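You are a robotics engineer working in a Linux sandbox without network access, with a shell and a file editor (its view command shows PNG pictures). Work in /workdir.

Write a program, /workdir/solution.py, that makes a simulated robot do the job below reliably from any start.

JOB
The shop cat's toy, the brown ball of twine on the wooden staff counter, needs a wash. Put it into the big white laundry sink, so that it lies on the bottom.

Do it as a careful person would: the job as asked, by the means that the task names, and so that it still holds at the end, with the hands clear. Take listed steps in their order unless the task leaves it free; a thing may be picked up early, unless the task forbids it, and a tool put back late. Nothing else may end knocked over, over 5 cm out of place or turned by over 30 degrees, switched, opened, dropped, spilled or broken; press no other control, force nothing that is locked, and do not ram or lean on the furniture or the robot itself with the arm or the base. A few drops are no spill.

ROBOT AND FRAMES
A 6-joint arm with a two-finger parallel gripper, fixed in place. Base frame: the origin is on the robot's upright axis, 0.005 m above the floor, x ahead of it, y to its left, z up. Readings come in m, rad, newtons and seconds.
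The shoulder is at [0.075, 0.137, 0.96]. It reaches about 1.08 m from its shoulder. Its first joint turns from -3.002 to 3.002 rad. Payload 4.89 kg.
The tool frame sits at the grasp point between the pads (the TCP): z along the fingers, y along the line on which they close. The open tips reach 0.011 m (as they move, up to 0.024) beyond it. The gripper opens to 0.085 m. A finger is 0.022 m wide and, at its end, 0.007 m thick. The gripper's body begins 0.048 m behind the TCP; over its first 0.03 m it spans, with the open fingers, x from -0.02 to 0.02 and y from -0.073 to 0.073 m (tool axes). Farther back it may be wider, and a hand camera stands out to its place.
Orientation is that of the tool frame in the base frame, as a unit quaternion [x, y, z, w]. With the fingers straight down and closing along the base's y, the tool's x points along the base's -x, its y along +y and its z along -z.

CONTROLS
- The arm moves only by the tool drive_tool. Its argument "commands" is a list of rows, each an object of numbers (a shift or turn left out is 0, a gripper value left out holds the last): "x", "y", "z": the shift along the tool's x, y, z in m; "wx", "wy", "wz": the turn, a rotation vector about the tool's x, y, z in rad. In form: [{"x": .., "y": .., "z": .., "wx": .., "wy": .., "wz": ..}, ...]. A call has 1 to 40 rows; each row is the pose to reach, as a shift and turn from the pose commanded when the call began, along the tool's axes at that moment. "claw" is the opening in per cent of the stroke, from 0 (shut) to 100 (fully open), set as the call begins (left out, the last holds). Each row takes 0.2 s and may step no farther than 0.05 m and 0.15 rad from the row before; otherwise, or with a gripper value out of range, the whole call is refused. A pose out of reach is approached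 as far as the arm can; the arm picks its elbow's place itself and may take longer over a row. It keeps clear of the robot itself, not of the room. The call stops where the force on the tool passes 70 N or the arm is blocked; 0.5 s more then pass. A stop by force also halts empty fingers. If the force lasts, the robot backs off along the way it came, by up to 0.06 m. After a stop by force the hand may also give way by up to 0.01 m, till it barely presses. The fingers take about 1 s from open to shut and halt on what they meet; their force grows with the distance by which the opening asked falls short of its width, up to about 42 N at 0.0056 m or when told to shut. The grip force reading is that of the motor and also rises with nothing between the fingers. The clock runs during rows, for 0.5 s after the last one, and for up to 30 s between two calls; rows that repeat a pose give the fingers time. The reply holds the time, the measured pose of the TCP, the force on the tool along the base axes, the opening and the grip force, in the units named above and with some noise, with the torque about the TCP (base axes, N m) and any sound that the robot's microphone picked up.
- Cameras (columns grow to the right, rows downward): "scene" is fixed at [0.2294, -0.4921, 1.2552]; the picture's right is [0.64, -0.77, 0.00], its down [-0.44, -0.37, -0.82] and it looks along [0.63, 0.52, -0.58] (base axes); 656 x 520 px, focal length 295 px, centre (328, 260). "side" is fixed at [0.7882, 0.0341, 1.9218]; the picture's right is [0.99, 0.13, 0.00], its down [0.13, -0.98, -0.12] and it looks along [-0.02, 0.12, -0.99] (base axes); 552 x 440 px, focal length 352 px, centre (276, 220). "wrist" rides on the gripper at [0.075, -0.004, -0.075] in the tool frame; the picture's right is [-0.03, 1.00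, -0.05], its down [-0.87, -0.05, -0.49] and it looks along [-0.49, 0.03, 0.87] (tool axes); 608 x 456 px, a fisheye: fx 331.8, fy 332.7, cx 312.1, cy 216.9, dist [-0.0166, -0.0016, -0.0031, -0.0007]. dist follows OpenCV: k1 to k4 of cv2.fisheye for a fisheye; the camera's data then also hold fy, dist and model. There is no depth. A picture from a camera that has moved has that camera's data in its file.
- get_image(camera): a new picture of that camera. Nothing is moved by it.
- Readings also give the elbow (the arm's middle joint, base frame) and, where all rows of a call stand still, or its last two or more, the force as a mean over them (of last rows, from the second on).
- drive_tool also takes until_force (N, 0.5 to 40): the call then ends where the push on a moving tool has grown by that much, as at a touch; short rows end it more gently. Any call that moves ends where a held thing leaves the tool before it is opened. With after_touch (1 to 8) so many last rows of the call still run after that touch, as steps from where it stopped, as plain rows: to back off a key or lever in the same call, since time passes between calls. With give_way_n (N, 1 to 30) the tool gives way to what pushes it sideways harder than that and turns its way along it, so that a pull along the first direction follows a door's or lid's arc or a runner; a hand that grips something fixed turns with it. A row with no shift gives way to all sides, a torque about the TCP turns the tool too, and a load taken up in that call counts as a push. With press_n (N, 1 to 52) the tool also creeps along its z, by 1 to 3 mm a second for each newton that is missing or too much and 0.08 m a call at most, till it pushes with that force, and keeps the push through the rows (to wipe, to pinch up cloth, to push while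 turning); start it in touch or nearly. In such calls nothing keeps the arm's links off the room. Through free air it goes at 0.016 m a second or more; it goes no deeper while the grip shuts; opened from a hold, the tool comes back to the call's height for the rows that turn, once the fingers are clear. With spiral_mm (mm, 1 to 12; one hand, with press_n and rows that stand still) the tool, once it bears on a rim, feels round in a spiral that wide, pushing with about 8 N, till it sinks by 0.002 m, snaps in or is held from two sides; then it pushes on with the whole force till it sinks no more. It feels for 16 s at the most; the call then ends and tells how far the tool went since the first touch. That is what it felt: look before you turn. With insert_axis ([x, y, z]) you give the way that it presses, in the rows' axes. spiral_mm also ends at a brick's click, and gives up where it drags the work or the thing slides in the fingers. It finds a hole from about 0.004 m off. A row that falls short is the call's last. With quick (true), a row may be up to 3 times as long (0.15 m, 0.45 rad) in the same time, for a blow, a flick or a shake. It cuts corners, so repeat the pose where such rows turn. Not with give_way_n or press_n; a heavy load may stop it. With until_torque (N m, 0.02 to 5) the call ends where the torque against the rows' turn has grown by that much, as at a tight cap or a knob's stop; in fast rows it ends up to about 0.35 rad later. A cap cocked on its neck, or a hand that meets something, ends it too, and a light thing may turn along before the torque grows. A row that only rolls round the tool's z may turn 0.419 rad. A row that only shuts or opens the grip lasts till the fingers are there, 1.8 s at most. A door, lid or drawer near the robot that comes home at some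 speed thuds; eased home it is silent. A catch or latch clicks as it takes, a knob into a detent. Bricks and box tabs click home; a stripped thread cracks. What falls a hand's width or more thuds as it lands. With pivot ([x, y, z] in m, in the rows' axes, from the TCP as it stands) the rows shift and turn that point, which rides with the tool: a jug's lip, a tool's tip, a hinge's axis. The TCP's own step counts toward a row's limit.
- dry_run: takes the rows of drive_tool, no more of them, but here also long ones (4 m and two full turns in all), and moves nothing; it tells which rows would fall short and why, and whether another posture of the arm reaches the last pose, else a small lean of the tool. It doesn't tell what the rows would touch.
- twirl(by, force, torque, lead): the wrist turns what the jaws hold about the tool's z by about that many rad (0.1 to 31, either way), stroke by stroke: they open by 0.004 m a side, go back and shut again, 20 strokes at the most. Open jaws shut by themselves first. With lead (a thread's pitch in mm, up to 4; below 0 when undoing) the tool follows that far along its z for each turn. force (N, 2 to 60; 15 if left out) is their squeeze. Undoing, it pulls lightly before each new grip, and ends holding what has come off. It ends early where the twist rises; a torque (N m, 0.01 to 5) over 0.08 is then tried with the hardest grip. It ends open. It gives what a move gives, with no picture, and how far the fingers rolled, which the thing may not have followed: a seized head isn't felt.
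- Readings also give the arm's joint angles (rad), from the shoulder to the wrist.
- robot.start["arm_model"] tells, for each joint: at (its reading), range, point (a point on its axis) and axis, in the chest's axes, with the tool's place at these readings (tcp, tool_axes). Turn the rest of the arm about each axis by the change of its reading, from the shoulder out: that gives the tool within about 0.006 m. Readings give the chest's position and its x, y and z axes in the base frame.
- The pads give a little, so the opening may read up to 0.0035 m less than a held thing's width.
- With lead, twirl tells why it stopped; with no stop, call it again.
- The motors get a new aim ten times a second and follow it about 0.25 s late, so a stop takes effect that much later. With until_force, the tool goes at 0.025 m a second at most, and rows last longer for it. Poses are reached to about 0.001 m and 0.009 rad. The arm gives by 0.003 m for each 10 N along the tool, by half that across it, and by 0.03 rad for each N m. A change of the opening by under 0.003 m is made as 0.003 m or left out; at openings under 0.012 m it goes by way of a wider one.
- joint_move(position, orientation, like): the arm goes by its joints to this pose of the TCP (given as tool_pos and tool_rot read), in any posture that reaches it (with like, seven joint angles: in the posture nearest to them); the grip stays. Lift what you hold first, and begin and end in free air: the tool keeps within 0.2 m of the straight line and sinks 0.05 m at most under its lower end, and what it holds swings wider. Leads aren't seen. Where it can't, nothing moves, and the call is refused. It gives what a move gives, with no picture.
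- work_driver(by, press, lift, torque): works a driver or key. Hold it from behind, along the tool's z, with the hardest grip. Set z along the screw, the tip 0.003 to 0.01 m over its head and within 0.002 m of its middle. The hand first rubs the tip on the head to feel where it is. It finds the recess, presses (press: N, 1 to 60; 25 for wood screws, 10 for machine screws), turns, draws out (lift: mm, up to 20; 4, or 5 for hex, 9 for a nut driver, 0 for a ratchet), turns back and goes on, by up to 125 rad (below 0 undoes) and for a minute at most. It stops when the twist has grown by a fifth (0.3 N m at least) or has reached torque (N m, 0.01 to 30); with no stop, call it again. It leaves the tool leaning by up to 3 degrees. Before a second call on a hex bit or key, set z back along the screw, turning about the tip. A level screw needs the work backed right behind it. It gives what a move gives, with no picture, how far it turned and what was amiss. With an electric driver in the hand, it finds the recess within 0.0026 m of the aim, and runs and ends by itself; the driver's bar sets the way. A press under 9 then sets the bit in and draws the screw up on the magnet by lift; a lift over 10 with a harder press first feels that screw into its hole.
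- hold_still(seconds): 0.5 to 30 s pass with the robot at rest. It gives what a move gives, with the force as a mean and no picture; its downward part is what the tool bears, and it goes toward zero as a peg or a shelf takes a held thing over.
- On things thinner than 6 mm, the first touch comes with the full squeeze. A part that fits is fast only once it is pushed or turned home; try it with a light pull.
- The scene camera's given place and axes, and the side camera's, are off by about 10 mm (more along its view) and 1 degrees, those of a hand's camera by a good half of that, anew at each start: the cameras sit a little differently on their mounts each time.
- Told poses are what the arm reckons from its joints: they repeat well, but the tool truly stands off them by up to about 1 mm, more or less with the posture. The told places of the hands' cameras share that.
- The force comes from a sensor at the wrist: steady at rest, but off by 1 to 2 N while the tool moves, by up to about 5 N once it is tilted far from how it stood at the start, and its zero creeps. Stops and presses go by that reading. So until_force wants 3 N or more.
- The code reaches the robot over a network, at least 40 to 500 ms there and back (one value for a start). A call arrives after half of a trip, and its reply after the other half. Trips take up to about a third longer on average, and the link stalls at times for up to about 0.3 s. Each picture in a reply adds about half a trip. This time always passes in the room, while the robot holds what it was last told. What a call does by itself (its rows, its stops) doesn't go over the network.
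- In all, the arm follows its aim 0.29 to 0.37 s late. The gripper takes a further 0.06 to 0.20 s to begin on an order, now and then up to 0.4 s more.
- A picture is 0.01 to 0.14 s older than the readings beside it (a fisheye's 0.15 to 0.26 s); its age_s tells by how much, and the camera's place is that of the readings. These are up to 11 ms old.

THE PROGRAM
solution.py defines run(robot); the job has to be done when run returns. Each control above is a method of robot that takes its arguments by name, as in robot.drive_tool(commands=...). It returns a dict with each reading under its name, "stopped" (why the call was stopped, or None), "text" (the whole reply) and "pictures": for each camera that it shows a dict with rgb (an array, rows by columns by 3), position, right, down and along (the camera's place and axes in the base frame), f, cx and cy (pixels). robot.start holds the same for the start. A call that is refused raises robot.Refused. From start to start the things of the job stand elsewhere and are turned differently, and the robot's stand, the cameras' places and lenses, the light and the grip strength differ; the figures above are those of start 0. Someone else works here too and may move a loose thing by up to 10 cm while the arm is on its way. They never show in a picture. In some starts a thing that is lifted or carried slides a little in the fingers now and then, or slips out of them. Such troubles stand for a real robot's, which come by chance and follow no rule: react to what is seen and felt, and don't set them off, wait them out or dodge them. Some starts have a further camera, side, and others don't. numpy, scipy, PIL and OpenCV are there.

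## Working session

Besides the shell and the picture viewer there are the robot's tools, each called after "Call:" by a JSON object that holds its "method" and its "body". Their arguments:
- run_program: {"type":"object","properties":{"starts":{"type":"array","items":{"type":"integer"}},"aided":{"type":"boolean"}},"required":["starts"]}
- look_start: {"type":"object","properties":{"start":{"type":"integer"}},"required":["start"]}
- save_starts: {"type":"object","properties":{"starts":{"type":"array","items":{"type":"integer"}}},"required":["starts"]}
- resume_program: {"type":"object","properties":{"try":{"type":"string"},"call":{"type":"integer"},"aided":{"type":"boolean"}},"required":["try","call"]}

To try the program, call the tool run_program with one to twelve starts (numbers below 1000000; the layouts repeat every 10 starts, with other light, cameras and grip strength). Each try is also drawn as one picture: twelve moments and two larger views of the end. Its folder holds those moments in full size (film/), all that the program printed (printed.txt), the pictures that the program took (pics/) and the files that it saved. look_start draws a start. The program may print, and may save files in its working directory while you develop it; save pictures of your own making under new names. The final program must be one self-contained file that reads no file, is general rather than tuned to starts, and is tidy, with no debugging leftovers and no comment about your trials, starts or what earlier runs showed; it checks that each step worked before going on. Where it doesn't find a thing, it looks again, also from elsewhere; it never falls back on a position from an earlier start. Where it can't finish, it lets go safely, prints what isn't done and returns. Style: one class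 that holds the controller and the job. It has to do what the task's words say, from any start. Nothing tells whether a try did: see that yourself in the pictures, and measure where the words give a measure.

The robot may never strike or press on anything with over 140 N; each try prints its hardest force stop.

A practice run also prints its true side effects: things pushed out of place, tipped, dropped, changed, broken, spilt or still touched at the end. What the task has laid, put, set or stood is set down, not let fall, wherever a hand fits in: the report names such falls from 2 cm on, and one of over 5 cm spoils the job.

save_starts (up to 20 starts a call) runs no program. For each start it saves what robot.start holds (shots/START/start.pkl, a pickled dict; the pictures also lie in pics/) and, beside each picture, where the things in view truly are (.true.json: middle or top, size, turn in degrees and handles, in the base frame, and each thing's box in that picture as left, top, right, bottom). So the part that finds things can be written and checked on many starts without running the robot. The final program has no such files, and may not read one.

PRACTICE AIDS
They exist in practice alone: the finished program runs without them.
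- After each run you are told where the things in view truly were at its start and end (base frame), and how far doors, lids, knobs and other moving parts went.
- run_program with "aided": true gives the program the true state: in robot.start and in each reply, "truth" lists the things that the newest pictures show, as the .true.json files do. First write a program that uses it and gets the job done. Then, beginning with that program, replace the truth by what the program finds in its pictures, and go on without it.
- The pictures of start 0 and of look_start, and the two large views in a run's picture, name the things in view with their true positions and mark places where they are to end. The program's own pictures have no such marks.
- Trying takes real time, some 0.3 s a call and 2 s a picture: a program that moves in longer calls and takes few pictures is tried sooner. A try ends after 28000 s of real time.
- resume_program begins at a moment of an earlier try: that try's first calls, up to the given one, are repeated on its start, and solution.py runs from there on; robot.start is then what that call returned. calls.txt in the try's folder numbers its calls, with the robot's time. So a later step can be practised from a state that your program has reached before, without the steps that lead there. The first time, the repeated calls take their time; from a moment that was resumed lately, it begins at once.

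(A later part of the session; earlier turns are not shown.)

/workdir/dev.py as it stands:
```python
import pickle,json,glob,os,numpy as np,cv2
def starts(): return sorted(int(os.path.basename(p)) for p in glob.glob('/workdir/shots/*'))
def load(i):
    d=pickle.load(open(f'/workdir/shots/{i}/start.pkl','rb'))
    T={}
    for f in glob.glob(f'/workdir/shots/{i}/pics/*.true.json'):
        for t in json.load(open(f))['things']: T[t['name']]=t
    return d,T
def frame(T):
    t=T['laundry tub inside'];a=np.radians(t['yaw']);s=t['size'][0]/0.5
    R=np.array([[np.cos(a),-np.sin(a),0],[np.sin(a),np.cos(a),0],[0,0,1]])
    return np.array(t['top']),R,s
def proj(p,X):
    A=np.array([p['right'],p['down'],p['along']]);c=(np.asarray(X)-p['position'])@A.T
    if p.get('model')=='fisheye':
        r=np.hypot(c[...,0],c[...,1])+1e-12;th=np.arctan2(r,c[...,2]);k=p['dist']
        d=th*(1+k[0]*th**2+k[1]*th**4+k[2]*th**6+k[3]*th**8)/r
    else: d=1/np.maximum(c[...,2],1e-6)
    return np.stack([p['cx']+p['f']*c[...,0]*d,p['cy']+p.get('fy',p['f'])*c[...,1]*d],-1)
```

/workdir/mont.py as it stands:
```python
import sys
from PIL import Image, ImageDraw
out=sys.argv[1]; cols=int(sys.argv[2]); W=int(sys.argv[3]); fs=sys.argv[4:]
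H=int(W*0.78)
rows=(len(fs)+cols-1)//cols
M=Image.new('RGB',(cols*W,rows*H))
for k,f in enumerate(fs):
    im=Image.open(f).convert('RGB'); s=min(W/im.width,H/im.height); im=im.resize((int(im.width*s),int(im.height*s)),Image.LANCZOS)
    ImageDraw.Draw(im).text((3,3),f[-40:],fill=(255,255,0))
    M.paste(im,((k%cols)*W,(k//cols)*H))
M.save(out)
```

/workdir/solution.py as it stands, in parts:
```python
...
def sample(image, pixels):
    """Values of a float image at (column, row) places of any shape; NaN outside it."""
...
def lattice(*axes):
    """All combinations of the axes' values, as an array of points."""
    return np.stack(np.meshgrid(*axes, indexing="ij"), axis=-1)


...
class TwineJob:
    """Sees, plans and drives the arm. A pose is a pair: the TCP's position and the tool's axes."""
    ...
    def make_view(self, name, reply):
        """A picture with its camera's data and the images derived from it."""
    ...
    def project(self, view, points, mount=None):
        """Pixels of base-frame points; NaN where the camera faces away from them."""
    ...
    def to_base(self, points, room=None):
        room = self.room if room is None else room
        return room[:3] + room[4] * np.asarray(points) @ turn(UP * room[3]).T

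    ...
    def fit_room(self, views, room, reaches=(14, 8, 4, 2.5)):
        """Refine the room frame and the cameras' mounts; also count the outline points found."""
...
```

View /workdir/v/m.png

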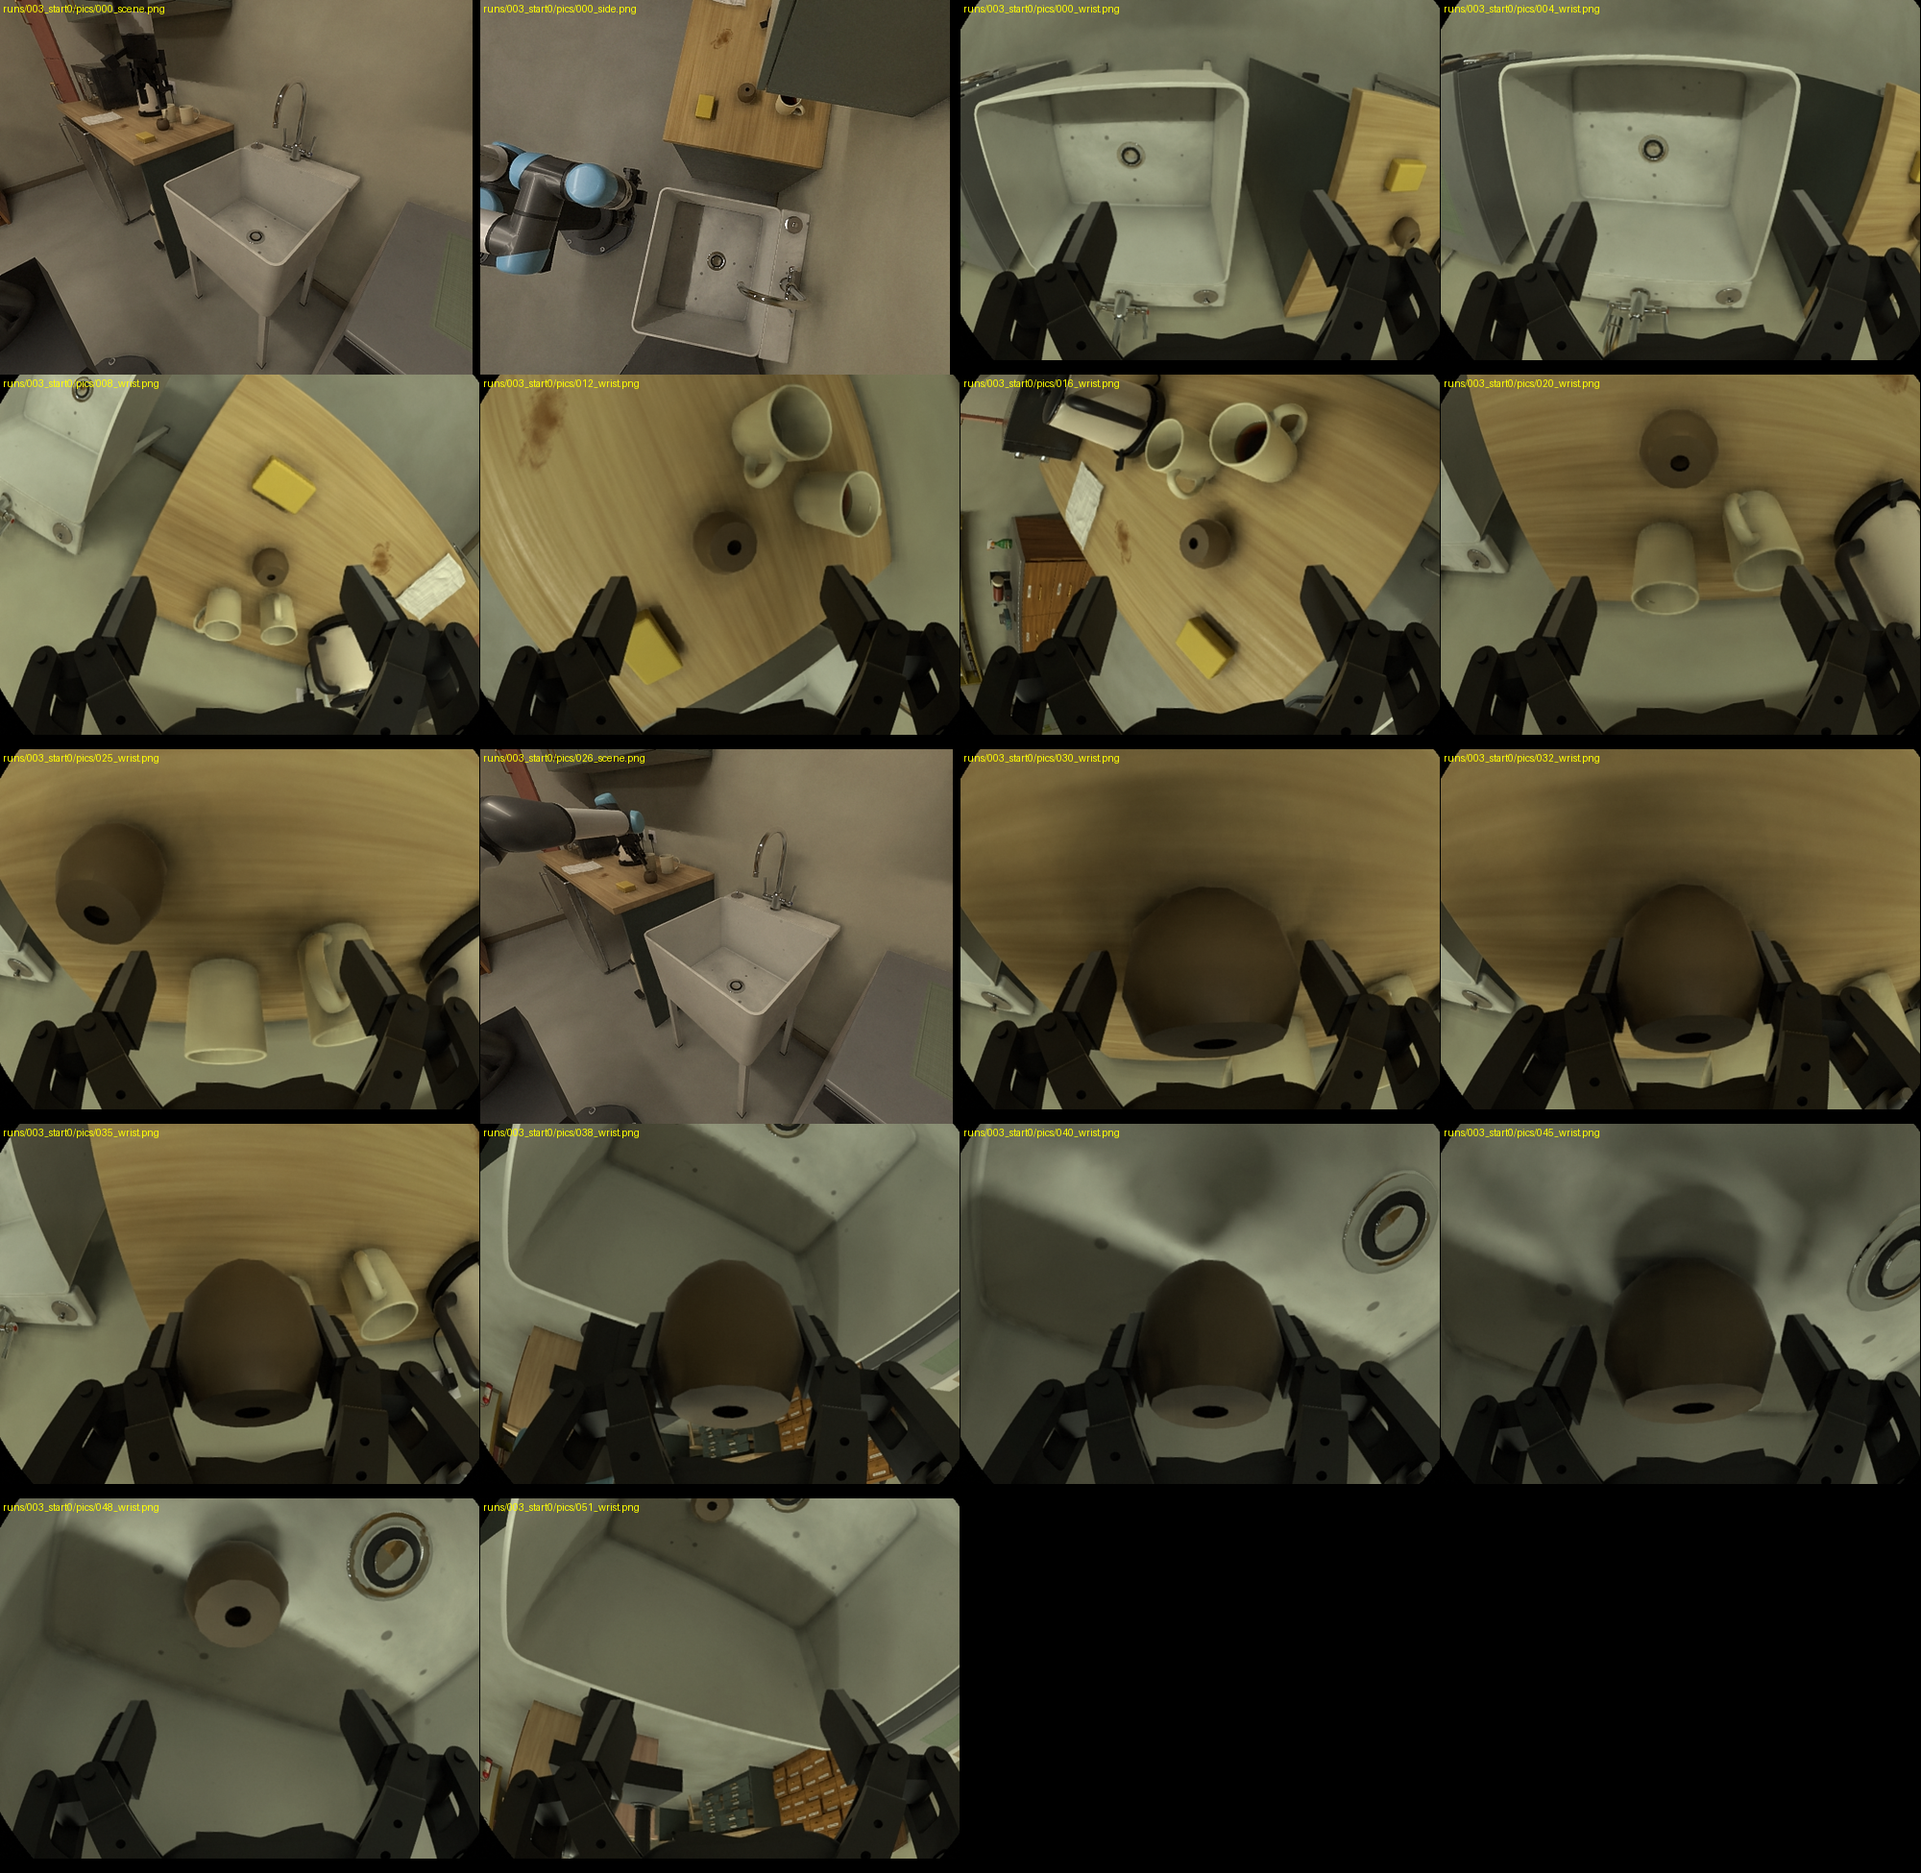

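```bash
cd /workdir; grep "until_force': 6" runs/003_start3/printed.txt | cut -c200-; python3 mont.py v/m.png 3 520 runs/003_start3/pics/02[056]*.png
```

```text
que: [-0.14, -0.22, 0.17] | opening: 0.0851 | grasp_force: 0.1 | joint angles: [-0.489, 1.215, 0.0, 0.297, 2.258, 1.838, -2.868] | elbow: [0.4149, -0.181, 1.108] | joints allow a turn about the tool's z of: [5.934, -0.175] | chest position: [0.0002, 0.0, 0.96] | chest axes: [[1.0, 0.0, 0.0], [0.0, 1.0, 0.0], [0.0, 0.0, 1.0]] | stopped in row 1: the force on the tool changed by as much as was asked; the commanded pose now lies on the row's line, as far along as the tool got
```

View /workdir/v/m.png

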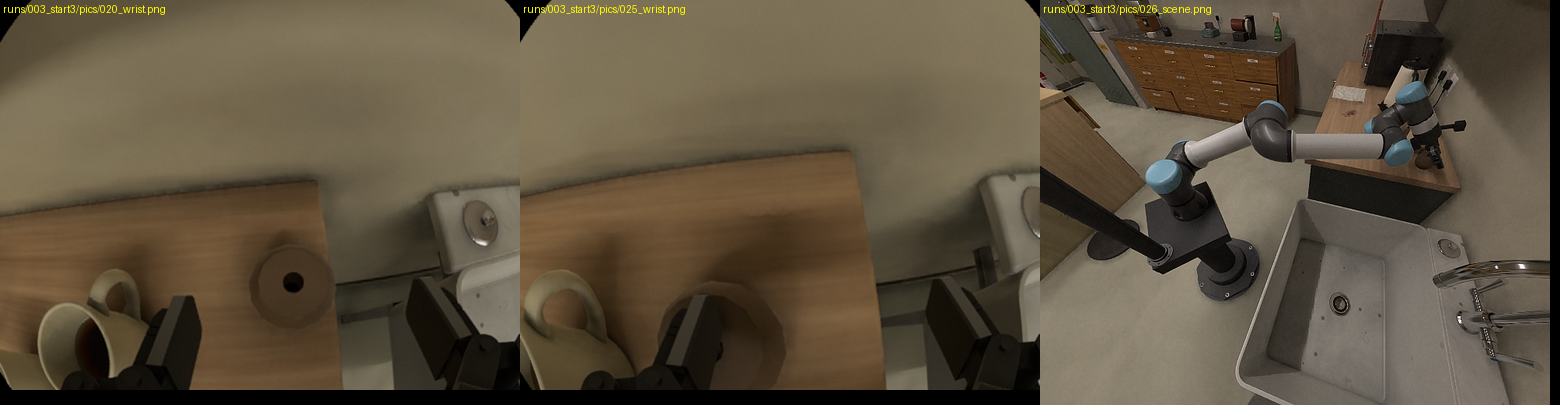

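```bash
cd /workdir; cat > t_col.py <<'E'
import types
from dev import *
import solution as S
np.set_printoptions(precision=2,suppress=True,linewidth=200)
def feat(rgb):
    l=np.log(np.asarray(rgb,float)+2);return np.stack([l[...,1],l[...,0]-l[...,1],l[...,1]-l[...,2]],-1)
rows={k:[] for k in ('wood','ball','ball10','ball90','sponge','sink','stain')}
cache={}
for i in starts():
    d,T=load(i);o,R,s=frame(T);tr=np.r_[o,np.arctan2(R[1,0],R[0,0]),s]
    J=S.TwineJob(types.SimpleNamespace(start=d));V=[J.make_view(c,d) for c in ('scene','side','wrist')]
    J.room,J.mount,_=J.fit_room(V,tr);cache[i]=(J.room,J.mount)
    for v in V[:2]:
        F=feat(cv2.GaussianBlur(v['rgb'].astype(np.float32),(0,0),1)).astype(np.float32)
        g=lambda P,q=50:np.nanpercentile(S.sample(F,J.project(v,P.reshape(-1,3))),q,0)
        w=g(J.to_base(S.lattice(np.linspace(-.95,-.47,30),np.linspace(-.24,.3,30),[.367])))
        rows['wood'].append(w)
        B=T['ball of twine']['centre']+S.lattice(*[np.linspace(-.017,.017,7)]*3)
        rows['ball'].append(g(B)-w);rows['ball10'].append(g(B,10)-w);rows['ball90'].append(g(B,90)-w)
        rows['sponge'].append(g(J.to_base([-.603,-.118,.39]+S.lattice(*[np.linspace(-.01,.01,3)]*3)))-w)
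        rows['stain'].append(g(J.to_base([-.895,-.1,.367]+S.lattice(*[np.linspace(-.01,.01,5)]*2,[0])))-w)
        rows['sink'].append(g(J.to_base([0,.1,.1]+S.lattice(*[np.linspace(-.05,.05,5)]*3)))-w)
pickle.dump(cache,open('cache.pkl','wb'))
for k,r in rows.items(): print(k,*np.nanpercentile(r,[0,5,50,95,100],0))
out=[]
for run in ('runs/003_start0','runs/003_start3'):
    for f in ('012','016','020'):
        im=cv2.imread(f'{run}/pics/{f}_wrist.png')[...,::-1];F=feat(cv2.GaussianBlur(im.astype(np.float32),(0,0),1.5))
        out.append(np.vstack([im]+[cv2.applyColorMap(np.clip(x*255,0,255).astype(np.uint8),cv2.COLORMAP_TURBO)[...,::-1] for x in ((F[...,1]+.1)/.6,F[...,2]/1.2)]))
cv2.imwrite('v/m.png',cv2.resize(np.hstack(out),None,fx=.5,fy=.5,interpolation=cv2.INTER_AREA)[...,::-1])
E
python3 t_col.py 2>/dev/null
```

```text
wood [4.47 0.1  0.25] [4.52 0.13 0.33] [4.67 0.23 0.42] [4.91 0.29 0.58] [4.99 0.34 0.62]
ball [-0.81 -0.05 -0.13] [-0.73 -0.03 -0.07] [-0.55  0.01  0.05] [-0.42  0.09  0.17] [-0.34  0.11  0.3 ]
ball10 [-1.49 -0.06 -0.17] [-1.35 -0.05 -0.11] [-0.98 -0.   -0.01] [-0.66  0.06  0.1 ] [-0.53  0.09  0.25]
ball90 [-0.63 -0.01 -0.05] [-0.59  0.01  0.03] [-0.48  0.05  0.13] [-0.33  0.14  0.32] [-0.28  0.17  0.34]
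sponge [-1.74 -0.12 -0.16] [ 0.09 -0.09  0.27] [ 0.22 -0.05  0.39] [ 0.31 -0.01  0.56] [ 0.33 -0.01  0.66]
sink [ 0.01 -0.22 -0.44] [ 0.04 -0.21 -0.4 ] [ 0.14 -0.16 -0.3 ] [ 0.26 -0.13 -0.21] [ 0.35 -0.06 -0.1 ]
stain [-1.4  -0.1  -0.17] [-0.62  0.02 -0.11] [-0.47  0.12  0.05] [-0.19  0.21  0.39] [-0.18  0.34  0.72]
```

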